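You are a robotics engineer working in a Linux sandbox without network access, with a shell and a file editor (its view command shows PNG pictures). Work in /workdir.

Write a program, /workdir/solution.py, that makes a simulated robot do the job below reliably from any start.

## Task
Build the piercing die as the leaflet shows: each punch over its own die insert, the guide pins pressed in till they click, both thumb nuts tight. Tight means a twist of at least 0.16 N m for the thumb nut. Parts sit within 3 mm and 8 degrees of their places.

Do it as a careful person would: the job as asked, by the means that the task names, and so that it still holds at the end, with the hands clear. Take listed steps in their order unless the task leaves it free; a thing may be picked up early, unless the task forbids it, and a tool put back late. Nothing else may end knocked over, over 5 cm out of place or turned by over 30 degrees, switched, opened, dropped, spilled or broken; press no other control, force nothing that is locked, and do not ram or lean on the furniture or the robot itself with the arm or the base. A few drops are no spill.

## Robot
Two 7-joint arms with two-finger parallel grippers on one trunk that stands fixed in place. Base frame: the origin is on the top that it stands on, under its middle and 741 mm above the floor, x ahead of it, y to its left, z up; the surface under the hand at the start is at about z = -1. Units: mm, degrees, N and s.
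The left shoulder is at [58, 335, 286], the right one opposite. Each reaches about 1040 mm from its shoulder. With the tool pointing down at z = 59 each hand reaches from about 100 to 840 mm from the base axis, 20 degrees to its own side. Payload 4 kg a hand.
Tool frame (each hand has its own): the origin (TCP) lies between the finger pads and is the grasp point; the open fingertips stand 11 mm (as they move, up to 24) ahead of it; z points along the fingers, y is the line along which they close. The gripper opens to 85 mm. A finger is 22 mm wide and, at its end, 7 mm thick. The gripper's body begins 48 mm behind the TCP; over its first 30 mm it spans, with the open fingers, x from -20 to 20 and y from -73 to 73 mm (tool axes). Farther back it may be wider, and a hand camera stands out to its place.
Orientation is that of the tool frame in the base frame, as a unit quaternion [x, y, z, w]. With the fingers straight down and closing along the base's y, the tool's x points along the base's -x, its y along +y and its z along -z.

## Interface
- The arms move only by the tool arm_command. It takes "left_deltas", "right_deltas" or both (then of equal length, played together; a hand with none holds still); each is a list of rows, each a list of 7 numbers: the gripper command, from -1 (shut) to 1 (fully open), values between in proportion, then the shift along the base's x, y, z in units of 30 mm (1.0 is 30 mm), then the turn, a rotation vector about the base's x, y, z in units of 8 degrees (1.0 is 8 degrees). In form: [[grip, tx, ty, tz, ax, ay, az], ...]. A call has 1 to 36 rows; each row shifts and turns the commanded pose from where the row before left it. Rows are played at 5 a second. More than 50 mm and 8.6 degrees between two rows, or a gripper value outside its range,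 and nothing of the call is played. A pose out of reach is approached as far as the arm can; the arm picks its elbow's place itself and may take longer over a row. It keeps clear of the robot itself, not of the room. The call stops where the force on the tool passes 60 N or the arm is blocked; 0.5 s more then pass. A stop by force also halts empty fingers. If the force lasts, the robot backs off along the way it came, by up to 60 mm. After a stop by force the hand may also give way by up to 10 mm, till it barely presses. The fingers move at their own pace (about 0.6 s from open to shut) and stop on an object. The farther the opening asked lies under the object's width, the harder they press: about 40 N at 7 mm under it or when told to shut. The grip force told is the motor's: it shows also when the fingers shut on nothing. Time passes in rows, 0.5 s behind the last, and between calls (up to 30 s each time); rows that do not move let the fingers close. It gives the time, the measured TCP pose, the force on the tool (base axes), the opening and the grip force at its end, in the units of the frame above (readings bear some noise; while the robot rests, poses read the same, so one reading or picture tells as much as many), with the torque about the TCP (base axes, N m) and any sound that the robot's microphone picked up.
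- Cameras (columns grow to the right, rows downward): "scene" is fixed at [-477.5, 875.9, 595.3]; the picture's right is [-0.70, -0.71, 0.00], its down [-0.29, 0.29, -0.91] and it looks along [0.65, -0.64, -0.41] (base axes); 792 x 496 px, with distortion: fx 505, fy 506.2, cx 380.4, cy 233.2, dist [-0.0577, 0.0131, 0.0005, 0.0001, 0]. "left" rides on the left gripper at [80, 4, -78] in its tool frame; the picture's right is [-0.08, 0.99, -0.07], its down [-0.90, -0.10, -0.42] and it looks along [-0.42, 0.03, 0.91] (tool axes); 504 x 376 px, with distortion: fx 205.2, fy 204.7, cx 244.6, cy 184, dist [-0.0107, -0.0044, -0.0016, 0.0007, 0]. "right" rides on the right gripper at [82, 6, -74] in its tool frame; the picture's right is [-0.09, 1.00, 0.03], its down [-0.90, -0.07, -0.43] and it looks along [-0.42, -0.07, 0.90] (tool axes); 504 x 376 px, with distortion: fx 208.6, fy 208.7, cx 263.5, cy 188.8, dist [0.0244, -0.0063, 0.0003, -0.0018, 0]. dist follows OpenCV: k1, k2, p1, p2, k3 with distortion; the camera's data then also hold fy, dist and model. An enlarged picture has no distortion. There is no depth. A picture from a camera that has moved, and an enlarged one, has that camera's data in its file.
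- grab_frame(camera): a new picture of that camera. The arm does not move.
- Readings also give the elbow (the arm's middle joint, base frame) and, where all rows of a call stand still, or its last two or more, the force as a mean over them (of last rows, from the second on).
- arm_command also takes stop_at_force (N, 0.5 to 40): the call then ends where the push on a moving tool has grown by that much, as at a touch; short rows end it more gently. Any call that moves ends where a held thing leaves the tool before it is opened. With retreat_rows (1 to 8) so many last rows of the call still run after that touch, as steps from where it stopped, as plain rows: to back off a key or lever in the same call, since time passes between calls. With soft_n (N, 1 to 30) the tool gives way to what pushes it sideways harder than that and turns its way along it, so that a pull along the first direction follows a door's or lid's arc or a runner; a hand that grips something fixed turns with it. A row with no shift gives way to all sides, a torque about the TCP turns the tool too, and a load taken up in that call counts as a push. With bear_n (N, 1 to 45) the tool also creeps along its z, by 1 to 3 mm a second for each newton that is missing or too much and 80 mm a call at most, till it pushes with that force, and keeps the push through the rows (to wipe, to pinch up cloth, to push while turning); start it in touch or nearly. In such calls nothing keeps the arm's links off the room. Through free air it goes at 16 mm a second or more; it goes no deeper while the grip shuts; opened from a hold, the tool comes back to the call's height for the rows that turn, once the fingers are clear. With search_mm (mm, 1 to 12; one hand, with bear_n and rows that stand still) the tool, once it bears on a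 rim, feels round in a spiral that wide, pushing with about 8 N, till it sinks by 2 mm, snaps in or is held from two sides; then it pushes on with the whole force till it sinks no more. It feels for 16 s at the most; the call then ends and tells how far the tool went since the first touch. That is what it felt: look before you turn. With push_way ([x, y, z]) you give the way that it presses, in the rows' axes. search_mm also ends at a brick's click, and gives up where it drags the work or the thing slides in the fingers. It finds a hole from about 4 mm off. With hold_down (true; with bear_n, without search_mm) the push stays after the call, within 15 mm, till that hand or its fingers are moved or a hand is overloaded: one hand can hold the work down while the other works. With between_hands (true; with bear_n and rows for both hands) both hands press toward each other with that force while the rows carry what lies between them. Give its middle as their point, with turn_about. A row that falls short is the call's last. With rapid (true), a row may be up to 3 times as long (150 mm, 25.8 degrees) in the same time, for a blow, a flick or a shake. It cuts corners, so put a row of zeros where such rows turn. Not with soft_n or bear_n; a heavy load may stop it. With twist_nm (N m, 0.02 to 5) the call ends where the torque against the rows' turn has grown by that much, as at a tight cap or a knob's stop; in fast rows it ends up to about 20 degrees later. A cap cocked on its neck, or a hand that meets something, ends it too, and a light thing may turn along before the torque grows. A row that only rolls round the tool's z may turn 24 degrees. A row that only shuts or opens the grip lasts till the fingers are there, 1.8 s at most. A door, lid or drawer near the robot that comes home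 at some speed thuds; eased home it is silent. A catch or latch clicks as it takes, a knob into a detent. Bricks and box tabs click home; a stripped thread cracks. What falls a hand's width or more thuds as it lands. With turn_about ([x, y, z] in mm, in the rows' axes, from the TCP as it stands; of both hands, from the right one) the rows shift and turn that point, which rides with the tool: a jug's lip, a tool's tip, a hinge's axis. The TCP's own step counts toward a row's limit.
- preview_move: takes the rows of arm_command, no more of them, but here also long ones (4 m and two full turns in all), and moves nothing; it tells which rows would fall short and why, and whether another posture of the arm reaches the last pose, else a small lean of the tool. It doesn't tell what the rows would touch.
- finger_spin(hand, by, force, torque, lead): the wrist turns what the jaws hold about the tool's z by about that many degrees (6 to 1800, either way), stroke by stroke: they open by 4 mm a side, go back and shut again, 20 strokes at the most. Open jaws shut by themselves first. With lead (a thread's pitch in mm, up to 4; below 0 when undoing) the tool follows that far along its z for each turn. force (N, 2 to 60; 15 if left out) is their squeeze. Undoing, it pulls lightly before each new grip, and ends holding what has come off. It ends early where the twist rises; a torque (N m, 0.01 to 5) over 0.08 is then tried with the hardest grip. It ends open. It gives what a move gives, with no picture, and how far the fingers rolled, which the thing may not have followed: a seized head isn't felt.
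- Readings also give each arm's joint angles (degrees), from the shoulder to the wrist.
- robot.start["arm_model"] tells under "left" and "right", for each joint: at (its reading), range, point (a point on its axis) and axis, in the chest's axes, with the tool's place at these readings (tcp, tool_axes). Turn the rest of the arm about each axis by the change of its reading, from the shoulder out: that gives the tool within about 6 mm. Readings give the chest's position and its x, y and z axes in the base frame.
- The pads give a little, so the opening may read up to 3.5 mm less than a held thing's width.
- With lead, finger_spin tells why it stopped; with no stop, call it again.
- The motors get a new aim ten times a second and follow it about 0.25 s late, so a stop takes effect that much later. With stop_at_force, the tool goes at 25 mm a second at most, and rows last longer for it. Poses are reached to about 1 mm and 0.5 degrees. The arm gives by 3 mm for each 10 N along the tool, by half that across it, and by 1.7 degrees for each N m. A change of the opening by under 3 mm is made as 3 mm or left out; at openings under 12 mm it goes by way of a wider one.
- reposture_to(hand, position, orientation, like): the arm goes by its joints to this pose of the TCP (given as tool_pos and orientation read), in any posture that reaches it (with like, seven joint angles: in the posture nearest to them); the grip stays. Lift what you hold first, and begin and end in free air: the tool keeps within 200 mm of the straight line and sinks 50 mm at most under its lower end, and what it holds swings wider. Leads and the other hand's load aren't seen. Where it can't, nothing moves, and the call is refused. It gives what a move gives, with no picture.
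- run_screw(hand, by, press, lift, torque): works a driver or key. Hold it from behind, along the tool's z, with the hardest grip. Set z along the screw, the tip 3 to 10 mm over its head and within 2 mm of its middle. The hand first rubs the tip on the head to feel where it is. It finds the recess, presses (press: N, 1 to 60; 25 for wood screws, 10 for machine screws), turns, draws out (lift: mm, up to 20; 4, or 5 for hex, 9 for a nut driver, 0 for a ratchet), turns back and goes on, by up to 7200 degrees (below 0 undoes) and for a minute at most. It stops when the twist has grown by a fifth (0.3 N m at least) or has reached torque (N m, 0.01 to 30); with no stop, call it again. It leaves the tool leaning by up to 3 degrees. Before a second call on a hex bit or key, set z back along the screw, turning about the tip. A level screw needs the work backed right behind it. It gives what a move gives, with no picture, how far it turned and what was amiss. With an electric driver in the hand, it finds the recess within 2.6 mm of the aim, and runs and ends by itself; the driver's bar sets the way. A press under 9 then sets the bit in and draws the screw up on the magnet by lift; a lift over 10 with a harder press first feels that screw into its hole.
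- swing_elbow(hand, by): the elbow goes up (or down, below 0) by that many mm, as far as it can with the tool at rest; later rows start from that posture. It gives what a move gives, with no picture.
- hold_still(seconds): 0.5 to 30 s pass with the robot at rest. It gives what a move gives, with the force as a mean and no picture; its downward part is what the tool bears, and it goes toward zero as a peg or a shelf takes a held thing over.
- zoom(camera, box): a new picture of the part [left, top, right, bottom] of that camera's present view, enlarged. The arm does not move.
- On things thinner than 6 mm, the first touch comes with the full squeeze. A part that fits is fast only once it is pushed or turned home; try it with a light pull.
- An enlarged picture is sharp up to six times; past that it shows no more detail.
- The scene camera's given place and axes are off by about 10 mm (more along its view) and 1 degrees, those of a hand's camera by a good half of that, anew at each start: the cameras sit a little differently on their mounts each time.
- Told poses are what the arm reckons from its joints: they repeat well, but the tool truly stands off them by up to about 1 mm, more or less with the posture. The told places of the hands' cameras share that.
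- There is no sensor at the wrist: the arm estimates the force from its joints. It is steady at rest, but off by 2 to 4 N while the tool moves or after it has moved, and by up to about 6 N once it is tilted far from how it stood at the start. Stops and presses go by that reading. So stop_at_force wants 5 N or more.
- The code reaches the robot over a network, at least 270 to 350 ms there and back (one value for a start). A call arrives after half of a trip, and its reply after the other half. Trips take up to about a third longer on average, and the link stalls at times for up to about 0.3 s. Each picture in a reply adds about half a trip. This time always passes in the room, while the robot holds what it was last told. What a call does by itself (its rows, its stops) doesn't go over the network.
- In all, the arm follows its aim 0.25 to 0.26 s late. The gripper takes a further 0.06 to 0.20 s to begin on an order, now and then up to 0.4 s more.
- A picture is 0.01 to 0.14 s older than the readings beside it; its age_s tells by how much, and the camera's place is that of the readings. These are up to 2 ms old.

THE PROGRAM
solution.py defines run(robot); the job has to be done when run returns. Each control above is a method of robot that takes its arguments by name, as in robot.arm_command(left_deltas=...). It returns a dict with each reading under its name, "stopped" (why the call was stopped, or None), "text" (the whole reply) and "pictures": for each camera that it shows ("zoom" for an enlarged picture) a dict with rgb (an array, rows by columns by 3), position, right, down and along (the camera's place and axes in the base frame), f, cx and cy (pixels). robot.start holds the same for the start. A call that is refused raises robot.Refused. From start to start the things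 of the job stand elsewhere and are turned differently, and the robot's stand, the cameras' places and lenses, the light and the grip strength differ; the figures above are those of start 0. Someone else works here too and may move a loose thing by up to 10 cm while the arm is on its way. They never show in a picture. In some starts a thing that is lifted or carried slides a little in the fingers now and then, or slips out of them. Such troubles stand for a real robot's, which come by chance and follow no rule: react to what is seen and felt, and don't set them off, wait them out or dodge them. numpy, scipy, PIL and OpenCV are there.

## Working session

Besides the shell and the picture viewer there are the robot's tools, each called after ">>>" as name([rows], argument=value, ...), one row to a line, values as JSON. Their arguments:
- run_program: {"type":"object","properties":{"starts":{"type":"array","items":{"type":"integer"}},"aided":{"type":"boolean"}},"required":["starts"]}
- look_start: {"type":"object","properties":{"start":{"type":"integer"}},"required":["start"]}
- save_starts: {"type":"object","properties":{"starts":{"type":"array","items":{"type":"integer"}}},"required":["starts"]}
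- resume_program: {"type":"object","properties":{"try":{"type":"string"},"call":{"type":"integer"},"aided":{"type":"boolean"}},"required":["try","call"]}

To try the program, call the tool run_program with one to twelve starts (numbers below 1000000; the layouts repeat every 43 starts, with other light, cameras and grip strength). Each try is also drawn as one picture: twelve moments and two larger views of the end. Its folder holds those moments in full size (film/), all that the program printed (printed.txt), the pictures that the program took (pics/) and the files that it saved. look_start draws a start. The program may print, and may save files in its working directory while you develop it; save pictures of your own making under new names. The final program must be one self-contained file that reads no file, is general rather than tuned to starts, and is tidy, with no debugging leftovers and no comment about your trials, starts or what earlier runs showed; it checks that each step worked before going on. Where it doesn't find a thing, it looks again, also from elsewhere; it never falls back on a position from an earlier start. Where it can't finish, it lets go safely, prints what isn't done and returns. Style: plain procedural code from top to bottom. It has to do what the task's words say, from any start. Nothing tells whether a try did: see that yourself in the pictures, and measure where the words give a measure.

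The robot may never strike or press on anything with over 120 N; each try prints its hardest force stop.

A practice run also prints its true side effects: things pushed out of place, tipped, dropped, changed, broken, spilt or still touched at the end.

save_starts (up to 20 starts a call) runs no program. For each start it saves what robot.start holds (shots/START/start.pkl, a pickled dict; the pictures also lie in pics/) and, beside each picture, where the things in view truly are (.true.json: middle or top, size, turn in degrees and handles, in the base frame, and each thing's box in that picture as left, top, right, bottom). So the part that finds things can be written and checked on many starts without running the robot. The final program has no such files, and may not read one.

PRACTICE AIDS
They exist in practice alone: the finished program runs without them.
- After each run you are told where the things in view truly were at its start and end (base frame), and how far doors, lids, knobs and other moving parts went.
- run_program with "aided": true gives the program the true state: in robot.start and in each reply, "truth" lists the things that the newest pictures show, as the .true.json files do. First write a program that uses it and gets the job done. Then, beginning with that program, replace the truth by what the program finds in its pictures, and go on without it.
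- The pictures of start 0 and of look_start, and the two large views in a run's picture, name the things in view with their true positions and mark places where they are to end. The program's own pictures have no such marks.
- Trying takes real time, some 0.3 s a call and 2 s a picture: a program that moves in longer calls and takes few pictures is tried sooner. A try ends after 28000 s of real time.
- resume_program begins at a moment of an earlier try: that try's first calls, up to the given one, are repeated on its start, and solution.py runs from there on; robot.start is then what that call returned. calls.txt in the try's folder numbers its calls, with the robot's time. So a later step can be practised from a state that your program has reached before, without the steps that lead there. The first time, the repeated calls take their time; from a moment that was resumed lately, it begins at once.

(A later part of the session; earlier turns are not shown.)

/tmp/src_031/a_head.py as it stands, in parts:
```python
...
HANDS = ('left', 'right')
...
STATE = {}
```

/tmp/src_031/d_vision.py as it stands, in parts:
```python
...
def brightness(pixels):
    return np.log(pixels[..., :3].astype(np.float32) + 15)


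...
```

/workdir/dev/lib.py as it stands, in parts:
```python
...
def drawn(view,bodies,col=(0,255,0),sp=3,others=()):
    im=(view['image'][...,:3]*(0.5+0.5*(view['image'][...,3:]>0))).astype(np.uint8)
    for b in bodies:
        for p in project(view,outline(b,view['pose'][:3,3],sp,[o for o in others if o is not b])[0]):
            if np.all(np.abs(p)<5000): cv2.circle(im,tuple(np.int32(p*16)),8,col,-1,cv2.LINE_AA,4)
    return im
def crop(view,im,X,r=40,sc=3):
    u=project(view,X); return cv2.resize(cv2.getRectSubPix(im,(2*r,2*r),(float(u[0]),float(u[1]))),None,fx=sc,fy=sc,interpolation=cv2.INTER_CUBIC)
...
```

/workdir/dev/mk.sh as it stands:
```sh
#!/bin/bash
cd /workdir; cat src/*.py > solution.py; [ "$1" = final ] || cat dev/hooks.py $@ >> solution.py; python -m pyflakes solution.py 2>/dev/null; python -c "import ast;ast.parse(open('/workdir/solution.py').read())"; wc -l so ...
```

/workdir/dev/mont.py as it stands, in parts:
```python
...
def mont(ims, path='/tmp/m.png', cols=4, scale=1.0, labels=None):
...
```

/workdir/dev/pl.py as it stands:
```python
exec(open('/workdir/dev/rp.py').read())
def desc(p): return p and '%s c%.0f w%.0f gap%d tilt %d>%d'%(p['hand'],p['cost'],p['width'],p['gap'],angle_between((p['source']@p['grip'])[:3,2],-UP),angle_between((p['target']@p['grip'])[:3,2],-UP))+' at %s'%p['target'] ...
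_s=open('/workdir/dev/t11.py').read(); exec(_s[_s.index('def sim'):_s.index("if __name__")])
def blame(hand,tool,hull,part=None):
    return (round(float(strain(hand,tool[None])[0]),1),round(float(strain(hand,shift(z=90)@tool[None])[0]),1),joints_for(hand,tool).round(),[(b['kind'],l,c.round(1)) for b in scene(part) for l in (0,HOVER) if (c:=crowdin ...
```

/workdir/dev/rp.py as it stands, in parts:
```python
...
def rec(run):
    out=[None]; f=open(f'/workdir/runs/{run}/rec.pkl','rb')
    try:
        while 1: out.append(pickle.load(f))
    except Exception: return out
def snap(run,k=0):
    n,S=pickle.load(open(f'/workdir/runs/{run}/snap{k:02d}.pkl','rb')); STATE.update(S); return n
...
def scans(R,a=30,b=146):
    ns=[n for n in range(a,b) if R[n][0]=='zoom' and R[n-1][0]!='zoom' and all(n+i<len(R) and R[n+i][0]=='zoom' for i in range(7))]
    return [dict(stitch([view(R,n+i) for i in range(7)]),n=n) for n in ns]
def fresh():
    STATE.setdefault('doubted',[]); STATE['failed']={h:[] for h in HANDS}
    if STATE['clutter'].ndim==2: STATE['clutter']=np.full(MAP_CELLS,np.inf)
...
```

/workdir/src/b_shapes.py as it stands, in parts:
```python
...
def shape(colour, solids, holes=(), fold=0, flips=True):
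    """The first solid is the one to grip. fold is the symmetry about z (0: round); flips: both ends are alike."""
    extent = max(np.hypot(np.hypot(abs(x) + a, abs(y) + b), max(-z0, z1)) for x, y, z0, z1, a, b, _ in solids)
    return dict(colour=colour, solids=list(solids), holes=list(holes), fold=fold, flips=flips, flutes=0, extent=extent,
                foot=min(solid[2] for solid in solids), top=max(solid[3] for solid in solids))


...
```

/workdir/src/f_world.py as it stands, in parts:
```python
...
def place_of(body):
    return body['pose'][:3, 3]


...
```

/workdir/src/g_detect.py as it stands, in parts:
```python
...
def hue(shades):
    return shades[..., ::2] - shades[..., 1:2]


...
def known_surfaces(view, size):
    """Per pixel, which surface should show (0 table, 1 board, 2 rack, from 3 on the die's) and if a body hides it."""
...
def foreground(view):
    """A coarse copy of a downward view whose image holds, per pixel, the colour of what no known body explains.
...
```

```bash
cd /workdir; cat src/j_task.py
```

```text
# ---------------------------------------------------------------- handling one part

def drop_stale(views):
    """Forgets the loose parts in whose place the views show bare ground."""
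    parts, STATE['loose'] = STATE['loose'], []
    masks = [foreground(view) for view in views]
    for part in parts:
        points = apply(part['pose'], skin(part['kind']) * (0.8, 0.8, 0.95))
        labels = np.array([labels_at(mask, points[None]) for mask in masks])
        if (labels == 1).sum() < (labels > 1).sum() + 0.4 * len(points):
            STATE['loose'].append(part)


def relocated(body, views, riders=(), hiding=()):
    """A large flat body where the views show it now, or None; riders are given in its own frame.

    It takes plenty of evidence to believe that the body has been moved far.
    """
    def fitted(guess, reaches):
        others = [moved(guess['pose'], rider) for rider in riders] + list(hiding)
        return fit(guess, views, reaches, others, slack=(5, 5, 1, 0.01, 0.01, 3))
    seen = fitted(body, (3, 2, 1.5, 1, 0.7))
    for x, y in product((-2, 2), repeat=2):
        seen = max(seen, fitted(moved(shift(x, y), body), (2, 1.5, 1, 0.7)), key=lambda other: other['match'])
    if seen['length'] > 300 and seen['match'] < 0.45:
        guesses = [dict(body, pose=body['pose'] @ turn(z=yaw)) for yaw in range(-45, 46, 3)]
        for guess in search(guesses, views[:4], (120, 120), 4)[:2]:
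            far = fitted(guess, (5, 3, 2, 1.5, 1, 0.7))
            if far['match'] > seen['match'] and far['match'] * far['length'] > 420:
                seen = far
    return seen if seen['length'] > 120 and seen['match'] > (0.4 if seen['length'] > 300 else 0.6) else None


def review(views):
    """Brings up to date what is known of the shoe, the boards and the loose parts."""
    locate_shoe(sorted(views, key=lambda view: distance_to(STATE['shoe'], place_of(view))))
    for k, board in enumerate(STATE['fixtures'][:2]):
        above = [view for view in views if distance_to(board, place_of(view) * (1, 1, 0)) < 60]
        seen = above and relocated(board, above, hiding=near(scene(board), place_of(board), 220))
        if seen and seen['match'] > 0.5 and np.abs(step_between(board['pose'], seen['pose'])).max() > 1.5:
            STATE['fixtures'][k] = seen
    drop_stale(views)


def seek():
    """Looks for missing parts: closely where there are leads, then over the whole table, each time less choosy."""
    for least, xs, first in ((0.5, (210, 430), 470), (0.45, (0, 160, 330, 500), 590), (0.33, (), 0)):
        for x, y, _ in STATE['leads'][:3]:
            offsets = ((60, 70), (-40, 0), (60, -70)) if missing_kinds() else ()
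            if views := [view for dx, dy in offsets for view in scan(x + dx, y + dy, 320)]:
                review(views)
                find_parts(views, missing_kinds(), (max(x - 180, -120), y - 220), (x + 180, y + 220), least)
        STATE['leads'] = []
        if missing_kinds() and (views := survey(xs=xs, first=first)):
            review(views)
            STATE['leads'] = find_all_parts(views)
    STATE['unfound'] = len(missing_kinds())


def locate_shoe(views, hiding=()):
    """Brings the shoe's place up to date; tells whether the views show it."""
    seen = relocated(STATE['shoe'], views, STATE['built'], hiding)
    STATE['shoe'] = seen or STATE['shoe']
    return bool(seen)


def refound(part, views, others):
    """A loose part as close views show it, at about the place where it was."""
    seen = refine(part, views, others, (2.5, 1.5, 1, 0.6, 0.4))
    if seen['match'] < 0.7:
        for guess in search([part, grounded(levelled(part) or part)], views[:1], (12, 12), 1):
            seen = max(seen, refine(guess, views, others, (1.5, 1, 0.6, 0.4)), key=lambda body: body['match'])
    return seen


def recheck(part, views):
    """Brings a loose part's pose up to date, also as to which end is which; one that is gone leaves a lead."""
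    others = near(scene(part), place_of(part), 70)
    seen = refound(part, views, others)
    if not SHAPES[part['kind']]['flips']:
        other_way = refound(dict(seen, pose=seen['pose'] @ turn(x=180)), views, others)
        seen = max(seen, other_way, key=lambda body: body['length'] * (
            body['match'] - 0.4 + 0.02 * body['pose'][2, 2] + 0.02 * (body is seen)))
    if seen['match'] > 0.4:
        part.update(seen)
        return True
    doubt(part)
    return False


def let_go(hand):
    """Opens a little and draws back."""
    set_grip(hand, min(85, opening(hand) + 8))
    rise(hand, HOVER)
    STATE['held'] = None


def comes_free(hand):
    """Draws the held part up a little, with a light pull at most; tells whether it came."""
    goal = shift(z=14) @ STATE['aim'][hand]
    feel(hand, goal, 12, stride=1.2)
    return is_at(hand, goal)


def pick_up(part, target):
    """Takes hold of a part so that it can go to the target. Returns the plan for that, or None."""
    views, plan = [], None
    for looks in range(5):
        here = access_here(part)
        plan = looks > 1 and revised(plan, here) or plan_move(part['kind'], here, target)
        if not plan:
            return None
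        hand, tool = plan['hand'], plan['source'] @ plan['grip']
        above = over(tool, HOVER)
        if views and np.abs(step_between(tool_pose(hand), above)).max() < 8:
            break
        if not travel(hand, above):
            doubt(part)
            return None
        set_grip(hand, min(85, plan['width'] + 30))
        views = [look_at(hand, part, 14)]
        if not recheck(part, views):
            return None
    else:
        return None
    part['pose'], STATE['grip'][hand] = plan['source'], plan['width'] + plan['gap']
    follow(hand, [over(tool, 22)], stride=10, rest=1)
    feel(hand, tool, 8, stride=3)
    reached = has_reached(hand, tool)
    if not recheck(part, views + [look_at(hand, part, 8)]) or not reached:
        follow(hand, [above], stride=20)
        return None
    follow(hand, [shift(*(part['pose'] - plan['source'])[:2, 3]) @ tool])
    set_grip(hand, 0)
    nominal = np.linalg.inv(plan['grip'])
    offset = step_between(nominal, np.linalg.inv(tool_pose(hand)) @ part['pose']) * (1, 0, 1, 0, 1, 0)
    taken = nudged(nominal, offset)
    STATE['held'] = dict(kind=part['kind'], width=plan['width'], pose=taken, taken=taken)
    STATE['leads'] = [place_of(part)]
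    forget(part)
    if part['kind'] == 'thumb nut' and is_over_shoe(part) and not comes_free(hand):
        unscrew(hand)
    if holding(hand):
        rise(hand, HOVER)
    if holding(hand):
        return plan
    STATE['failed'][hand].append(tool)
    let_go(hand)
    return None


def in_hand(hand):
    return moved(tool_pose(hand), STATE['held'])


def check_grip(hand):
    """Looks how the part sits between the fingers, where it may have slid. Tells whether it is still there."""
    if not holding(hand):
        return False
    held = STATE['held']
    view = moved(np.linalg.inv(tool_pose(hand)), look_at(hand, in_hand(hand), 10))
    firm = fit(dict(held, pose=held['taken']), [view], (1, 0.6, 0.4, 0.3), slack=(0.6, 0.3, 0.3, 0.2, 0.5, 0.3))
    starts = [nudged(held['pose'], np.array([x, 0, z, 0, 0, 0]))
              for x, z in ((0, 0), (-2, 0), (2, 0), (-4.5, 0), (4.5, 0), (0, 5))]
    slid = max((fit(dict(held, pose=pose), [view], (4, 3, 2, 1.5, 1, 0.6, 0.4, 0.3), slack=(8, 0.3, 8, 0.2, 20, 0.3))
                for pose in starts), key=lambda body: body['match'])
    # The distance from the camera shows only in the part's size, so a change of it counts as far as others go with it.
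    ray, slide = unit(place_of(held) - place_of(view)), place_of(slid) - held['taken'][:3, 3]
    likely, noise = 0.5 + slide @ slide - (slide @ ray) ** 2, (33 / held['width']) ** 2
    slid = moved(shift(*-ray * (slide @ ray) * noise / (noise + likely)), slid)
    STATE['held'] = dict(slid, taken=slid['pose']) if min(1, slid['match']) > firm['match'] + 0.1 else firm
    return holding(hand)


def tool_to_put(target):
    """The tool pose that brings the held part to the target."""
    return target @ np.linalg.inv(STATE['held']['pose'])


def lose(hand):
    """Notes that the part has left the fingers."""
    STATE['leads'].insert(0, place_of(in_hand(hand)))
    let_go(hand)


def set_down(hand):
    """Lowers the held part until it rests on something, and lets go."""
    if gap_under(in_hand(hand)) > 3:
        feel(hand, shift(z=-gap_under(in_hand(hand)) - 2) @ STATE['aim'][hand], 6, stride=4)
    STATE['loose'].append(in_hand(hand))
    let_go(hand)


def put_down(hand, targets):
    """Takes the held part to the first of the resting poses that it can get to."""
    for target in targets:
        if holding(hand) and all(travel(hand, over(tool_to_put(target), height)) and check_grip(hand)
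                                 for height in (HOVER, HOVER - 8)):
            feel(hand, shift(z=-2) @ tool_to_put(target), 6, stride=3)
            break
    if holding(hand):
        set_down(hand)
    else:
        lose(hand)


def set_aside(part, seat=None, limit=np.inf):
    """Moves a part to a free spot; tells whether there was a way to try that costs less than the limit."""
    spot = access_to_spot(part, seat, limit)
    plan = spot and pick_up(part, spot)
    if plan:
        put_down(plan['hand'], [plan['target'], plan['source']])
    return bool(spot)


def shove(part):
    """Pushes a part that cannot be gripped a little way along; tells whether there was a way to try."""
    hand, tool, way = plan_shove(part)
    if hand and travel(hand, over(tool, HOVER)):
        set_grip(hand, 0)
        feel(hand, tool, 8, stride=3)
        if is_at(hand, tool):
            feel(hand, shift(*way) @ tool, 8, stride=3, tries=2)
        STATE['failed'][hand].append(tool)
        rise(hand, HOVER)
        set_grip(hand, 60)
        STATE['leads'] = [place_of(part) + way]
        forget(part)
    return bool(hand)


def make_room(part, seat):
    """Gets a part out of a place from which it cannot go to its seat, if need be by moving what is next to it."""
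    neighbours = sorted(near(STATE['loose'], place_of(part), 45), key=lambda other: distance_to(other, place_of(part)))
    if not (set_aside(part, seat) or any(set_aside(other) for other in neighbours[1:]) or shove(part)):
        doubt(part)


# ---------------------------------------------------------------- building

def look_at_shoe(hand):
    return locate_shoe([look_at(hand, STATE['shoe'], 20)], [in_hand(hand)] if STATE['held'] else [])


def height_over(hand, target):
    return place_of(in_hand(hand))[2] - (STATE['shoe']['pose'] @ target)[2, 3]


def line_up(hand, target, lift):
    """Brings the held part straight over its target (shoe frame), by sight; a hidden shoe is looked at from beside."""
    sighted = False
    for extra in (25, 6, 6, 6):
        goal = shift(z=lift + extra) @ tool_to_put(STATE['shoe']['pose'] @ target)
        if not (travel(hand, goal) and check_grip(hand)):
            return False
        sighted = look_at_shoe(hand) or sighted or any(
            travel(hand, shift(z=100) @ goal @ shift(y=y)) and look_at_shoe(hand) for y in (70, -70))
        if not sighted:
            return False
        goal = shift(z=lift + extra) @ tool_to_put(STATE['shoe']['pose'] @ target)
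        if extra < 10 and is_at(hand, goal):
            follow(hand, [shift(z=-2) @ goal])
            return True
    return False


def lower(hand, target, enough):
    """Lowers the held part to its target, or to less than enough over it, feeling for the way where it is held up.

    Tells how high over the target it ends.
    """
    for way in (dict(soft_n=2), dict(search_mm=2), dict(search_mm=3.5), None):
        feel(hand, shift(z=-1 - height_over(hand, target)) @ STATE['aim'][hand], 9)
        if not holding(hand) or height_over(hand, target) < enough or not way:
            break
        bear(hand, [10], **way)
        enough = max(enough, 2.3)
    return height_over(hand, target)


def seen_in_place(step, highest):
    """The part of a step as the busy hand sees it on its place or up to a height over it (shoe frame), or None."""
    hand = STATE['busy']
    look_at_shoe(hand)
    part = dict(kind=step[0], pose=STATE['shoe']['pose'] @ shift(*step[1]))
    guesses = [moved(shift(z=lift), part) for lift in np.arange(0, max(highest, 0) + 3, 2.5)]
    views = [look(hand, [apply(guess['pose'], skin(step[0])) for guess in guesses], 8)]
    best = max((fit(guess, views, (1.5, 1, 0.6, 0.4), die(), (0.15, 0.15, 3, 1.5, 1.5, 1.5)) for guess in guesses),
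               key=lambda body: body['match'])
    return moved(np.linalg.inv(STATE['shoe']['pose']), best) if best['match'] > 0.4 else None


def press(part, forces):
    """Presses on a part (shoe frame) with the flat of the shut fingertips, toward its high side if it is cocked."""
    form = SHAPES[part['kind']]
    uphill = np.clip(30 * part['pose'][2, :2], -1, 1) * np.maximum(skin(part['kind'])[:, :2].max(0) - 8, 0) * 0.6
    top = apply(STATE['shoe']['pose'] @ part['pose'], np.r_[uphill, form['top']])
    tools = np.array([pointing(top + fingertip(0) * UP, heading) for heading in range(0, 360, 15)])
    costs = {hand: reluctance(hand, tools) + 4 * (hand != STATE['busy']) for hand in HANDS}
    (cost, index), hand = min((roomiest(hand, shift(z=-4) @ tools, costs[hand], hand_hull(0), boxed(scene())), hand)
                              for hand in HANDS)
    tool = np.linalg.inv(STATE['shoe']['pose']) @ tools[index]
    if np.isinf(cost) or not travel(hand, shift(z=HOVER) @ tools[index]) or not look_at_shoe(hand):
        return
    set_grip(hand, 0)
    tool = STATE['shoe']['pose'] @ tool
    if travel(hand, shift(z=6) @ tool):
        feel(hand, shift(z=-3) @ tool, 7, stride=1.5)
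        bear(hand, forces, soft_n=2)
    rise(hand, 25)
    set_grip(hand, 60)


def bring_home(step, highest, clicks):
    """Presses on a part until it is seen in its place, a pin until it also clicks; tells whether it is there."""
    kind, place, entry = step
    seen = seen_in_place(step, highest)
    for forces in ((8, 14),) if entry else PRESS_FORCES:
        silent = kind == 'guide pin' and STATE['clicks'] == clicks
        if seen and (silent or place_of(seen)[2] > place[2] + (2 if entry else 1.3)) and abs(place[0]) < 70:
            press(seen, forces)
            seen = seen_in_place(step, highest)
    if seen and abs(place_of(seen)[2] - place[2]) > 2.4:
        STATE['loose'].append(moved(STATE['shoe']['pose'], seen))
        return False
    return bool(seen)


def spin(hand, by, calls, **options):
    """Turns the nut between the fingers, in so many calls at most; tells whether the torque asked for was reached."""
    for _ in range(calls):
        reason = call('finger_spin', hand=hand, by=by, lead=NUT_LEAD * by / abs(by), **options)['stopped']
        STATE['aim'][hand], STATE['grip'][hand] = tool_pose(hand), opening(hand)
        if reason:
            return 'torque asked for' in reason
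    return False


def unscrew(hand):
    """Takes the gripped nut off its thread; a hand that stands aslant cannot do that and opens instead."""
    if angle_between(tool_pose(hand)[:3, 2], -UP) < 5:
        spin(hand, -1800, 5)
        set_grip(hand, 0)
    else:
        set_grip(hand, opening(hand) + 8)


def screw_on(hand, step):
    """Runs the held nut down its stud and tells whether it is felt to be tight and not seen to stand high.

    One that jams is undone again; one that turns idly is drawn up until the thread catches or it comes off.
    """
    feel(hand, shift(z=-10) @ STATE['aim'][hand], 6, stride=1.2)
    for _ in range(3):
        if tight := spin(hand, 1800, 4, torque=NUT_SNUG):
            spin(hand, 90, 2, torque=NUT_FIRM)
        seen = seen_in_place(step, 10)
        height = place_of(seen)[2] - step[1][2] if seen else 2
        if tight and height < 2.5:
            return True
        feel(hand, shift(z=height - height_over(hand, shift(*step[1]))) @ STATE['aim'][hand], 8)
        set_grip(hand, 0)
        if tight:
            unscrew(hand)
        if comes_free(hand):
            break
    return False


def is_held_square():
    """Whether the held part is seen to lie along the tool's axis, so that the wrist can turn it."""
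    held = STATE['held']
    return (held['match'] > 0.4 and np.linalg.norm(place_of(held)[:2]) < 1.8
            and angle_between(held['pose'][:3, 2], -UP) < 3)


def put_in(plan, step):
    """Takes the held part so far into its place that it is guided there; tells whether that worked."""
    kind, _, entry = step
    hand, target = plan['hand'], np.linalg.inv(STATE['shoe']['pose']) @ plan['target']
    lift = entry - SHAPES[kind]['foot'] - target[2, 3]
    enough, guided = (2, max(2.3, lift - 20)) if entry else (max(1, lift - 3.5), max(2.3, lift - 3.5))
    for _ in range(3):
        if line_up(hand, target, lift):
            if kind == 'thumb nut' and not is_held_square():
                return False
            if screw_on(hand, step) if kind == 'thumb nut' else lower(hand, target, enough) < guided:
                return True
        if not holding(hand):
            return False
        rise(hand, max(0, lift + 10 - height_over(hand, target)))
    STATE['failed'][hand].append(tool_pose(hand))
    return False


def fit_part(part, step, seat):
    """One try at putting a loose part in its place; tells whether it is there now."""
    plan, clicks = pick_up(part, seat), STATE['clicks']
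    if not plan:
        return False
    if not put_in(plan, step):
        put_down(plan['hand'], [plan['source']])
        return False
    highest = height_over(plan['hand'], shift(*step[1]))
    lose(plan['hand'])
    return step[0] == 'thumb nut' or bring_home(step, highest, clicks)


def do_step(step):
    """Keeps at one step of the leaflet until its part is in place; anything else on the shoe is taken off first."""
    kind, STATE['failed'] = step[0], {hand: [] for hand in HANDS}
    for attempt in range(20):
        if kind in missing_kinds() or len(missing_kinds()) > STATE['unfound']:
            seek()
        parts = [part for part in STATE['loose'] if part['kind'] == kind]
        if not parts:
            raise RuntimeError(f'no {kind} was found')
        part = min(parts, key=lambda part: distance_to(STATE['shoe'], place_of(part)))
        strays = [other for other in STATE['loose'] if other is not part and is_over_shoe(other)]
        seat = access_to_seat(part, step)
        if strays:
            make_room(strays[0], None)
        elif not (plan := plan_move(kind, access_here(part), seat)):
            make_room(part, seat)
        elif plan['cost'] > 27 and attempt < 6 and set_aside(part, seat, plan['cost'] - 2):
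            continue
        elif fit_part(part, step, seat):
            STATE['built'].append(dict(kind=kind, pose=shift(*step[1])))
            return
    raise RuntimeError(f'the {kind} would not go into its place')


def stand_clear():
    """Sets down whatever is still held and takes the hands away from the work."""
    try:
        if STATE['busy'] and holding(STATE['busy']):
            set_down(STATE['busy'])
        park()
    except (RuntimeError, STATE['robot'].Refused) as trouble:
        print(f'The hands may not be clear: {trouble}.')


def run(robot):
    cv2.setNumThreads(1)
    STATE.update(robot=robot, readings=dict(robot.start), grip=dict.fromkeys(HANDS, 85), cameras={}, busy=None,
                 held=None, clicks=0, table=0.0, shoe=None, fixtures=[], loose=[], built=[], leads=[], doubted=[],
                 unfound=0, failed={hand: [] for hand in HANDS}, clutter=np.full(MAP_CELLS, np.inf))
    STATE['robot parts'] = [dict(kind='post', pose=shift())]
    STATE['aim'] = {hand: tool_pose(hand) for hand in HANDS}
    for hand in HANDS:
        picture = robot.start['pictures'][hand]
        told = np.linalg.inv(tool_pose(hand)) @ camera_pose(picture)
        STATE['cameras'][hand] = dict(told=told, mount=told, scale=1.0, f=picture['f'],
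                                      centre=(picture['cx'], picture['cy']))
        STATE['robot parts'].append(dict(kind='arm base', pose=shift(*SHOULDER[hand][:2])))
    try:
        explore()
        seek()
        for step in STEPS:
            do_step(step)
        print('The die is built.')
    except (RuntimeError, robot.Refused) as trouble:
        print(f'Stopped: {trouble}. Not fitted:', ', '.join(kind for kind, _, _ in STEPS[len(STATE['built']):]))
    finally:
        stand_clear()
```

```bash
cd /workdir; cat src/h_plan.py; cat dev/lib.py
```

```text
# ---------------------------------------------------------------- planning grips and ways

@lru_cache(64)
def hand_hull(width, gap=0):
    """Points all over the hand (tool frame) as it shuts by gap to width, each with the distance that it has to keep.

    The corners of the pads come first.
    """
    boxes = [(box, 0.9, 100) for box in finger_boxes(width)[::5]]
    boxes += zip(finger_boxes(width + gap), (0.9, 1.5, 2.5, 2.5, 3) * 2, (5, 6, 9, 9, 11) * 2)
    link = np.linspace((0, width / 2 + 24.8, fingertip(width) - 51.5), (0, 55 + width / 12, -64 - width / 3.6), 6)[:4]
    boxes += [(((joint + (0, gap / 2, 0)) * (1, side, 1) + [(-13.5, -5, -5), (13.5, 5, 5)]), 2.5, 11)
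              for joint in link for side in (1, -1)]
    boxes += [(box, 5, 14) for box in (((66, -24, -116), (102, 24, -73)), ((-57, -25, -122), (66, 25, -78)))]
    boxes += [(box, 10, 28) for box in (((-40, -40, -130), (40, 40, -82)), ((-45, -45, -170), (77, 45, -130)),
                                        ((-42, -42, -360), (42, 42, -170)))]
    return np.vstack([np.insert(box_points(*box, spacing), 3, margin, 1) for box, margin, spacing in boxes])


def boxed(bodies):
    """The bodies, each with the middle and the half sizes of a box around it."""
    skins = [apply(body['pose'], skin(body['kind'])) for body in bodies]
    return [(body, (points.max(0) + points.min(0)) / 2, np.ptp(points, axis=0) / 2)
            for body, points in zip(bodies, skins)]


def crowding(tools, hull, obstacles, comfort=0.3):
    """A cost for each tool pose that grows as the hull comes close to anything; infinite if it touches."""
    x, y, z = np.moveaxis(tools[:, :3, :3] @ hull[:, :3].T + tools[:, :3, 3:], 1, 0)
    least, heed = hull[:, 3] / 3, 2 * hull[:, 3] + comfort
    rooms = [((z - STATE['table'] - least) / (heed - least)).min(1)]
    lowest = z - heed
    for body, middle, half in obstacles:
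        i, j = np.nonzero(lowest < middle[2] + half[2])
        close = np.maximum(np.abs(x[i, j] - middle[0]) - half[0], np.abs(y[i, j] - middle[1]) - half[1]) < heed[j]
        if close.any():
            i, j = i[close], j[close]
            distances = distance_to(body, np.c_[x[i, j], y[i, j], z[i, j]]) - 3 * (body['kind'] == 'leaflet')
            rooms.append(np.ones(len(tools)))
            np.minimum.at(rooms[-1], i, (distances - least[j]) / (heed - least)[j])
    clutter = np.maximum(0, 1 - clutter_distance(np.stack([axis[:, ::5] for axis in (x, y, z)], -1)) / 20)
    return (np.where(np.array(rooms) > 0, 12 * np.maximum(0, 1 - np.array(rooms)) ** 2, np.inf).sum(0)
            + 7 * clutter.max(1) + 35 * clutter.mean(1))


def strain(hand, tools):
    """A cost for each tool pose that grows toward the ends of the joints and toward the other arm.

    It is infinite out of reach, and where the forearm would meet a fixture.
    """
    joints = joints_for(hand, tools)
    mirrored = joints * (SIDE[hand], 1, 1, 1, 1, 1, 1)
    slack = np.minimum(mirrored - JOINT_LOW, JOINT_HIGH - mirrored)
    wrist = tools[..., :3, :] @ (0, 0, -HAND_LENGTH, 1)
    elbow = SHOULDER[hand] + UPPER_ARM * (turn(z=joints[..., 0]) @ turn(y=joints[..., 1]))[..., :3, 2]
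    apart = np.linalg.norm(np.array([tools[..., :2, 3], wrist[..., :2]]) - SHOULDER[hand][:2] * (1, -1), axis=-1).min(0)
    costs = (np.where(slack > 0, 2 * np.exp(-np.abs(slack) / 8), np.inf).sum(-1) + np.abs(joints[..., 6]) / 300
             + np.maximum(0, 240 - apart) / 4)
    for body in STATE['fixtures']:
        if body['kind'] == 'leaflet':
            costs = np.where(distance_to(body, np.linspace(wrist, elbow, 6)).min(0) > 70, costs, np.inf)
    return costs


def reluctance(hand, tools):
    """A small cost for each tool pose that is turned against the present one, a larger one if its like has failed."""
    costs = np.minimum(1, 4 * np.linalg.norm((tools - tool_pose(hand))[:, :3, :3], axis=(1, 2)))
    for failed in STATE['failed'][hand]:
        change = (tools - failed) ** 2
        costs += np.exp(-change[:, :2, 3].sum(1) / 40 ** 2) * (2 + 10 * np.exp(-2 * change[:, :3, :3].sum((1, 2))))
    return costs


def roomiest(hand, tools, costs, hull, obstacles):
    """Cost and index of the best of the tool poses to be come at from above; the cost is infinite if none will do."""
    askew = np.where(tools[:, 2, 2] < -0.45, np.abs(tools[:, 2, 1]), np.inf)
    costs = np.where(askew < askew.min() + 0.2, costs + 10 * (askew > 0.2), np.inf)
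    if (usable := np.isfinite(costs)).any():
        costs[usable] += np.where(np.isfinite(crowding(tools[usable], hull[:16], obstacles)), 0, np.inf)
    if (usable := np.isfinite(costs)).any():
        costs[usable] += (1, 0.5) @ strain(hand, shift(z=[[0], [90]]) @ tools[usable])
    best = np.inf, 0
    for batch in np.array_split(np.argsort(costs), 1 + len(costs) // 6) if usable.any() else ():
        total = costs[batch]
        if total[0] >= best[0] - 0.2:
            break
        for lift in (0, HOVER, 2 * HOVER) if is_overhung(tools[batch]).any() else (0, HOVER):
            batch, total = batch[total < best[0] - 0.2], total[total < best[0] - 0.2]
            if len(batch):
                total = total + crowding(over(tools[batch], lift), hull, obstacles)
        if len(batch):
            best = min(best, (total.min(), batch[total.argmin()]))
    return best


@lru_cache(None)
def grips(kind):
    """The ways to hold a part, best first: cost, width, extra opening, and the tool's pose in the part's frame."""
    form = SHAPES[kind]
    _, _, z0, z1, a, b, _ = form['solids'][0]
    upper = max(z1 - 5.7, (z0 + z1) / 2)
    overturning = () if form['flips'] else (105, 120, 135, 150, 165, 180)
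    leans = (12, 25) if 'plate' in kind else (12, 25, 38, 52, 65, 78, 90) + overturning
    across = [(0.09 * min(abs(lean), abs(abs(lean) - 90)), 2 * (b or a),
               (0, -3.5, 3.5, -6.5, 6.5) + ((-8.5, 8.5) if abs(lean) > 90 else ()),
               shift(z=upper if abs(lean) <= 90 else z0 + z1 - upper) @ turn(z=spin) @ turn(x=180) @ turn(y=lean))
              for lean in (0, *leans, *np.negative(leans)) for spin in ((0, 180) if form['fold'] == 1 else (0,))]
    end_to_end = [(4, form['top'] - form['foot'], (0, -5, 5, -8.5, 8.5), turn(x=way)) for way in (90, -90)]
    found = [(cost + 0.3 * (6.5 - sink + abs(aside) + 12 - gap), width, gap,
              pose @ shift(aside, 0, sink - fingertip(width)))
             for cost, width, asides, pose in across + end_to_end if width < 60
             for aside, sink, gap in product(asides, (2.5, 4.5, 6.5), (12, 5))]
    return sorted(found, key=lambda grip: grip[0])


def alike(kind, poses):
    """All poses in which a part looks the same as in the given ones, along a new first axis."""
    form = SHAPES[kind]
    if not form['fold']:
        poses = poses @ turn(z=np.degrees(np.arctan2(poses[:, 2, 1], poses[:, 2, 0] + 0.01)))
    turns = turn(z=np.arange(0, 360, 360 / (form['fold'] or 24)))
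    if form['flips']:
        turns = np.vstack([turns, turns @ turn(x=180)])
    return poses @ turns[:, None]


def access(part, poses, costs):
    """A function that tells, for a grip and a hand, the cost and the pose of the best of these poses of the part."""
    kind = part['kind']
    obstacles = boxed(surroundings(part, poses[0, :3, 3]))
    poses = alike(kind, poses)
    costs, poses = np.tile(costs, len(poses)), poses.reshape(-1, 4, 4)

    @lru_cache(None)
    def best_for(number, hand):
        _, width, gap, grip = grips(kind)[number]
        tools = poses @ grip
        cost, index = roomiest(hand, tools, costs + reluctance(hand, tools), hand_hull(width, gap), obstacles)
        return cost, poses[index]
    return best_for


def access_here(part):
    return access(part, part['pose'][None], [0])


def access_to_seat(part, step):
    """A part may be let go somewhat over its place once it is guided, but the higher, the more it costs."""
    kind, place, entry = step
    guided = entry - place[2] - SHAPES[kind]['foot']
    rises = np.zeros(1) if kind == 'thumb nut' else np.arange(0, min(19, guided - 3.5), 3)
    best_for = access(part, STATE['shoe']['pose'] @ shift(*place) @ shift(z=rises), 12 * rises / guided)

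    def square_on(number, hand):
        grip = grips(kind)[number][3]
        return best_for(number, hand) if np.allclose([*grip[:2, 3], grip[2, 2]], (0, 0, -1)) else (np.inf, None)
    return square_on if kind == 'thumb nut' else best_for


def plan_move(kind, source, target, limit=COST_LIMIT):
    """The cheapest way to take a part from a source to a target (as given by access) in one grip, or None."""
    best, lowest = None, limit
    for (number, (cost, width, gap, grip)), hand in product(enumerate(grips(kind)), HANDS):
        if cost + 1.5 < lowest and cost + target(number, hand)[0] < lowest:
            total = cost + target(number, hand)[0] + source(number, hand)[0]
            if total < lowest:
                lowest = total
                best = dict(cost=total, hand=hand, number=number, width=width, gap=gap, grip=grip,
                            source=source(number, hand)[1], target=target(number, hand)[1])
    return best


def revised(plan, source):
    """A plan with its hand and grip kept, for a source that is known better now; None if that would cost much more."""
    cost, pose = source(plan['number'], plan['hand'])
    return dict(plan, source=pose) if cost < plan['cost'] + 2 else None


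def free_spots(part):
    """Points of the table or a board with much room around them, well within reach, best first."""
    grid = level_grid((220, -560), (520, 561), 20).reshape(-1, 3)
    grid[:, 2] = floor_at(grid + 14 * UP)
    things = [body for body in scene(part) if SHAPES[body['kind']]['colour'] != 'wood']
    room = np.min([distance_to(body, grid + 14 * UP) for body in things] + [clutter_distance(grid)], 0)
    around = grid[:, None] + box_points((-36, -36, 50), (36, 36, 50), 6)
    merits = np.minimum(room, 90) * (np.ptp(floor_at(around), axis=1) < 1) - np.abs(grid[:, 1]) / 15
    spots = []
    while len(spots) < 4 and merits.max() > 10:
        spots.append(grid[merits.argmax()])
        merits *= np.linalg.norm(grid - spots[-1], axis=1) > 110
    return spots


def access_to_rests(part, poses, costs):
    """If the fingers would meet the table, a part may be let go just over it."""
    return access(part, np.vstack([poses, shift(z=4) @ poses]), np.r_[costs, np.add(costs, 6)])


def rests_at(part, spot, seat):
    """The poses in which a part can rest on a spot, and the cost from each to the seat, maybe by way of another."""
    kind, others, poses, costs = part['kind'], surroundings(part, spot), [], []
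    for tilt in (0, 90, 180) if part['pose'][2, 2] < -0.3 else (0, 90):
        stopover = access_to_rests(part, poses, np.add(costs, 5)) if poses else None
        for body in resting(kind, spot + 0.5 * UP, [tilt], coarse=True):
            if any(distance_to(other, apply(body['pose'], skin(kind)) + 8 * UP).min() < 6 for other in others):
                continue
            here = access(part, body['pose'][None], [0])
            onward = plan_move(kind, here, seat) if seat else dict(cost=0)
            onward = onward or stopover and plan_move(kind, stopover, here, COST_LIMIT + max(costs))
            may_topple = tilt == 0 and ('punch' in kind or 'pin' in kind)
            if onward:
                poses.append(body['pose'])
                costs.append(onward['cost'] + 40 * may_topple)
    return poses, costs


def access_to_spot(part, seat, limit):
    """Access to a free spot to which a part can be moved, turned so that it can best go on to its seat; or None."""
    here, best, lowest = access_here(part), None, limit
    for spot in free_spots(part):
        poses, costs = rests_at(part, spot, seat)
        plan = poses and plan_move(part['kind'], access_to_rests(part, poses, costs), here,
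                                   min(lowest, COST_LIMIT + max(costs)))
        if plan:
            best, lowest = dict(part, pose=plan['source']), plan['cost']
        if best and lowest < 40:
            break
    there = best and access_to_rests(part, [shift(z=0.5 - gap_under(best)) @ best['pose']], [0])
    return there if there and plan_move(part['kind'], here, there) else None


def pushers(part, bearing):
    """Tool poses with the shut fingers' low corner behind a part, to push it toward the bearing, and their costs."""
    frame = shift(*place_of(part)) @ turn(z=bearing)
    rear, _, low = local(frame, apply(part['pose'], skin(part['kind']))).min(0)
    back, aside, heading, tilt = np.array(list(product((14, 22), (0, 5, -5, 9, -9), range(0, 360, 30),
                                                       (0, 25, -25, -38, 45, 55)))).T
    tools = shift(rear - back, aside, low + 2 + 3 * (tilt != 0)) @ pointing((0, 0, 0), heading, tilt)
    costs = back / 4 + aside ** 2 / 10 + np.abs(tilt) / 20 + 3 * (heading % 90 > 0)
    return frame @ tools @ shift(0.17 * tilt, 0, -fingertip(0)), costs


def plan_shove(part):
    """How the shut fingers can best push a part toward more room: the hand, its first pose and its shift."""
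    others, start, plans = surroundings(part, place_of(part)), place_of(part), []
    tall = [body for body in others if SHAPES[body['kind']]['extent'] > 250]
    core, obstacles, hull = apply(part['pose'], 0.7 * skin(part['kind'])), boxed(others), hand_hull(0)
    for bearing, length, hand in product(range(0, 360, 15), (35, 55), HANDS):
        path = np.linspace(0, length * turn(z=bearing)[:3, 0], 5)[1:]
        swept, end = core + 0.8 * path[:, None], start + 0.8 * path[-1]
        cornered = any(distance_to(body, end) < min(60, distance_to(body, start)) for body in tall)
        if cornered or min(distance_to(other, swept).min() for other in others) == 0 or clutter_distance(end) < 30:
            continue
        room = np.mean([min(distance_to(other, end + z * UP) for other in others) for z in (10, 80)])
        tools, costs = pushers(part, bearing)
        costs += strain(hand, shift(*path[-1]) @ tools) + reluctance(hand, tools) - room / 4 + length / 10
        for offset in path:
            if (usable := np.isfinite(costs)).any():
                costs[usable] += crowding(shift(*offset) @ tools[usable], hull, obstacles) / 2
        cost, index = roomiest(hand, tools, costs, hull, obstacles + boxed([part]))
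        plans.append((cost, hand, tools[index], path[-1]))
    plans = sorted((plan for plan in plans if np.isfinite(plan[0])), key=lambda plan: plan[0])
    for plan in plans[:24]:
        there = access(part, shift(*0.7 * plan[3]) @ part['pose'][None], [0])
        if plan_move(part['kind'], there, there, 50):
            return plan[1:]
    return plans[0][1:] if plans else (None, None, None)


def raised(pose, height):
    return shift(z=max(0, STATE['table'] + height - pose[2, 3])) @ pose


def swing(hand, start, joints, end):
    """The poses that the tool passes when all joints turn evenly, from angles that hold at or under the start."""
    poses = tool_for(hand, np.linspace(joints, joints_for(hand, end), 30))
    return shift(*np.linspace((start - poses[0])[:3, 3], 0, 30).T) @ poses


def neutral(hand, bearing):
    """An easy pose high over the table, in a direction from the shoulder."""
    return shift(*SHOULDER[hand][:2]) @ turn(z=bearing) @ pointing((350, 0, 330), 0)


def plan_route(hand, goal):
    """The poses between which the arm swings by its joints, from above where it is to above the goal.

    A load sets out low and climbs on the way, so that it never has farther to fall than need be.
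    """
    start, held = tool_pose(hand), STATE['held']
    hull = hand_hull(round(opening(hand)))
    if held:
        hull = np.vstack([hull, np.insert(apply(held['pose'], skin(held['kind'])), 3, 3, 1)])
    obstacles, best, lowest = boxed(obstacles_to()), None, np.inf
    heights = [(low, high) for high in range(100, 341, 40) for low in range(100 if held else high, high + 1, 40)]
    for detour, (low, high) in product((0, 1), heights):
        route = [raised(start, low), raised(goal, high)]
        if detour:
            route[1:1] = [neutral(hand, joints_for(hand, pose)[0]) for pose in route]
        cost = ((3 if held else 1) * low + high) / 120 + 4 * detour
        if cost > lowest or np.isinf(strain(hand, np.array(route[int(route[0][2, 3] == start[2, 3]):]))).any():
            continue
        for first, last in zip(route, route[1:]):
            joints = joint_angles(hand) if first is route[0] else joints_for(hand, first)
            cost += crowding(swing(hand, first, joints, last), hull, obstacles, 30).max()
        for end, above in ((start, route[0]), (goal, route[-1])):
            cost += crowding(np.linspace(end, above, 6), hull, obstacles[:len(STATE['robot parts'])]).max()
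        if cost < lowest:
            best, lowest = route, cost
    return best or [start, neutral(hand, joints_for(hand, start)[0]), neutral(hand, joints_for(hand, goal)[0]), goal]
import glob,pickle,time,sys,os
for _f in sorted(glob.glob('/workdir/src/*.py')): exec(compile(open(_f).read(),_f,'exec'))
sys.path.insert(0,"/workdir/dev"); from mont import mont
np.set_printoptions(precision=2,suppress=True,linewidth=170)
cv2.setNumThreads(1)
S5=[0, 1, 2, 3, 7, 9, 11, 12, 14, 15, 18, 19]
CAL=pickle.load(open('/workdir/dev/cal3.pkl','rb'))
C5=pickle.load(open('/workdir/dev/c5.pkl','rb'))
def st_tool(s,h):
    T=shift(*s[h+'_tool_pos']); T[:3,:3]=Rotation.from_quat(s[h+'_orientation']).as_matrix(); return T
def load5(s,cal=True):
    L=pickle.load(open(f'/workdir/runs/005_start{s}/log.pkl','rb')); STATE['cameras']={}
    for h in HANDS:
        e=[e for e in L if e['tag']==h+' grip 8'][0]
        told=np.linalg.inv(st_tool(e['state'],h))@camera_pose(e['pic']); c=CAL[s,h][0][6:]*cal
        STATE['cameras'][h]=dict(told=told,mount=told@shift(*c[:3])@turn(*-c[3:6]),scale=1+c[6]/100)
    if cal: STATE['cameras']={h:dict(C5[s,h]) for h in HANDS}
    STATE['table']=CAL[s,'left'][1][2]-22
    return L
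def ev(e): return make_view(e['hand'],e['pic'],e['state'][e['hand']+'_gripper_width'])
def survey5(s):
    L=load5(s)
    return [stitch([ev(e) for e in L if e['tag']==f'{h} survey {k}']) for h in HANDS for k in range(6)]
def drawn(view,bodies,col=(0,255,0),sp=3,others=()):
    im=(view['image'][...,:3]*(0.5+0.5*(view['image'][...,3:]>0))).astype(np.uint8)
    for b in bodies:
        for p in project(view,outline(b,view['pose'][:3,3],sp,[o for o in others if o is not b])[0]):
            if np.all(np.abs(p)<5000): cv2.circle(im,tuple(np.int32(p*16)),8,col,-1,cv2.LINE_AA,4)
    return im
def crop(view,im,X,r=40,sc=3):
    u=project(view,X); return cv2.resize(cv2.getRectSubPix(im,(2*r,2*r),(float(u[0]),float(u[1]))),None,fx=sc,fy=sc,interpolation=cv2.INTER_CUBIC)
def yaw_of(T): return np.degrees(np.arctan2(T[1,0],T[0,0]))
```

```bash
cd /workdir; dev/mk.sh final; cat > /tmp/t7.py <<'E'
exec(open('/workdir/dev/pl.py').read())
R=rec('039_start55'); snap('039_start55',0); fresh(); STATE['robot']=None
V=scans(R,30,146); STATE['loose']=[p for p in STATE['loose'] if p['kind']!='spacer']
pickle.dump(V,open('/tmp/V55.pkl','wb'))
M=[foreground(v) for v in V]; ims=[]
print([STATE['cameras'][h]['grey'] for h in HANDS])
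print([(b['kind'],place_of(b),b.get('match')) for b in STATE['fixtures']])
pal=np.uint8([(0,0,0),(90,90,90),(0,0,255),(255,255,255),(255,0,0),(255,255,0),(0,255,255),(255,128,0)])
P=place_of(STATE['fixtures'][1])
for k in sorted(range(len(V)),key=lambda k:np.linalg.norm(place_of(V[k])-P))[:3]:
    ims+=[crop(V[k],drawn(V[k],STATE['fixtures'][:2]),P,300,0.8),crop(M[k],pal[M[k]['image']],P,150,1.6)]
mont(ims,cols=2)
E
python /tmp/t7.py
```

```text
1991 solution.py
[array([5.04, 5.06, 4.99], dtype=float32), array([5.33, 5.37, 5.31], dtype=float32)]
[('parts board', array([395.67, 230.29,   2.37]), np.float64(0.78150988485297)), ('plate board', array([ 312.89, -447.49,    2.28]), np.float64(0.5224239341635929)), ('leaflet', array([ 496.77, -129.93,   -1.94]), np.float64(0.9291558821336873)), ('leaflet foot', array([ 496.77, -129.93,   -8.36]), None)]
```

View /tmp/m.png

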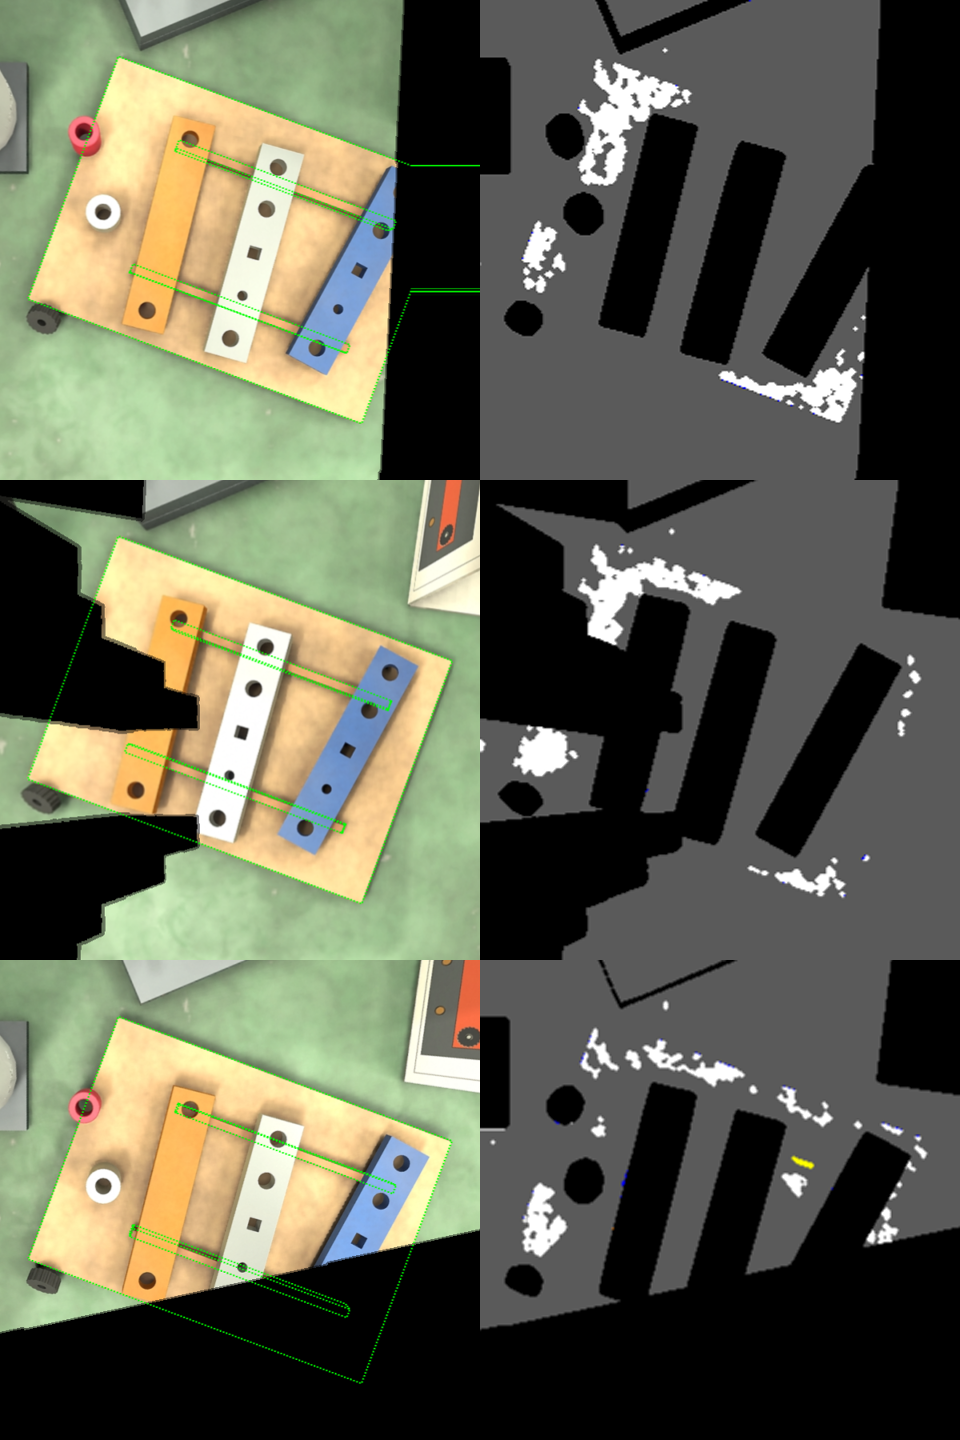

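```bash
cd /workdir; grep -n "def brightness" -A4 src/d_vision.py; grep -n "def stitch" -A32 src/d_vision.py; cat > /tmp/t7.py <<'E'
exec(open('/workdir/dev/pl.py').read())
snap('039_start55',0); fresh(); STATE['robot']=None
V=pickle.load(open('/tmp/V55.pkl','rb')); STATE['loose']=[p for p in STATE['loose'] if p['kind']!='spacer']
P=place_of(STATE['fixtures'][1])
for k in sorted(range(len(V)),key=lambda k:np.linalg.norm(place_of(V[k])-P))[:3]:
    M=foreground(V[k]); im=cv2.resize(V[k]['image'], None, fx=0.5, fy=0.5, interpolation=cv2.INTER_AREA)
    mat,hid=known_surfaces(M,im.shape[:2]); H=hue(brightness(im)-STATE['cameras'][V[k]['hand']]['grey'])
    for lab in (1,3):
        s=(M['image']==lab)&(mat==1); print(k,lab,s.sum(),np.percentile(im[s][:,:3],[5,25,50,75,95],axis=0).T.tolist(),np.percentile(H[s],[5,50,95],axis=0).T.round(2).tolist())
E
python /tmp/t7.py
```

```text
27:def brightness(pixels):
28-    return np.log(pixels[..., :3].astype(np.float32) + 15)
29-
30-
31-def paint(canvas, view, points, value):
51:def stitch(tiles):
52-    """Joins pictures taken from one place into one that looks straight down."""
53-    eye = tiles[0]['pose'][:3, 3]
54-    view = dict(tiles[0], pose=shift(*eye) @ turn(x=180), f=520)
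55-    warps = [np.diag([view['f'], view['f'], 1]) @ view['pose'][:3, :3].T @ tile['pose'][:3, :3]
56-             @ np.c_[np.eye(3, 2), np.r_[-tile['centre'], tile['f']]] for tile in tiles]
57-    frame = np.array([[(0, 0), (504, 0), (0, 376), (504, 376)]], float)
58-    corners = np.clip(np.hstack([cv2.perspectiveTransform(frame, warp) for warp in warps])[0], -480, 480)
59-    view['centre'] = -corners.min(0)
60-    size = tuple(np.ptp(corners, axis=0).astype(int).tolist())
61-    total, weights = 0, 1e-3
62-    for tile, warp in zip(tiles, warps):
63-        warp = np.c_[np.eye(3, 2), np.r_[view['centre'], 1]] @ warp
64-        inside = cv2.distanceTransform(np.pad(tile['image'][2:-2, 2:-2, 3], 2), cv2.DIST_L2, 3)
65-        weight = cv2.warpPerspective(inside, warp, size)[..., None]
66-        total = total + weight * cv2.warpPerspective(tile['image'], warp, size)
67-        weights = weights + weight
68-    view['image'] = np.round(total / weights).astype(np.uint8)
69-    view['image'][..., 3:] = 255 * (weights > 3)
70-    return view
71-
72-
73-def find_edges(view, points, ways, reach, shiny):
74-    """Looks across each edge for a step in the picture; on a shiny thing a step in hue counts most.
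75-
76-    Gives the direction looked along, the step's offset in mm, how sure it is (0 to 1), which points are in view,
77-    and the size of a pixel there.
78-    """
79-    rays = points - view['pose'][:3, 3]
80-    across = unit(np.cross(rays, ways))
81-    along = unit(np.cross(across, rays))
82-    pixel = np.maximum(rays @ view['pose'][:3, 2], 1)[:, None] / view['f']
83-    reach = np.maximum(reach, 1.5 * pixel)
8 1 16350 [[189.0, 223.0, 242.0, 254.0, 255.0], [157.0, 184.0, 199.0, 214.0, 229.0], [113.0, 131.0, 143.0, 153.0, 165.0]] [[0.06, 0.21, 0.23], [-0.27, -0.25, -0.23]]
8 3 3612 [[253.0, 255.0, 255.0, 255.0, 255.0], [228.0, 233.0, 238.0, 243.0, 246.0], [162.0, 167.0, 170.0, 173.0, 177.0]] [[0.06, 0.09, 0.13], [-0.27, -0.26, -0.24]]
9 1 15768 [[154.35000000000002, 216.0, 241.0, 254.0, 255.0], [133.0, 179.0, 199.0, 214.0, 228.0], [97.0, 128.0, 142.0, 153.0, 164.0]] [[0.1, 0.21, 0.23], [-0.27, -0.26, -0.22]]
9 3 3077 [[253.0, 254.0, 255.0, 255.0, 255.0], [229.0, 232.0, 236.0, 240.0, 245.0], [162.0, 166.0, 168.0, 171.0, 175.0]] [[0.07, 0.1, 0.13], [-0.27, -0.26, -0.25]]
7 1 15148 [[187.0, 224.0, 250.0, 255.0, 255.0], [154.0, 185.0, 208.0, 225.0, 250.0], [112.0, 132.0, 149.0, 162.0, 178.0]] [[0.04, 0.2, 0.23], [-0.27, -0.25, -0.23]]
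7 3 2146 [[254.0, 255.0, 255.0, 255.0, 255.0], [234.0, 237.0, 240.0, 243.0, 247.0], [166.0, 169.0, 172.0, 174.0, 177.0]] [[0.06, 0.09, 0.11], [-0.27, -0.26, -0.25]]
```

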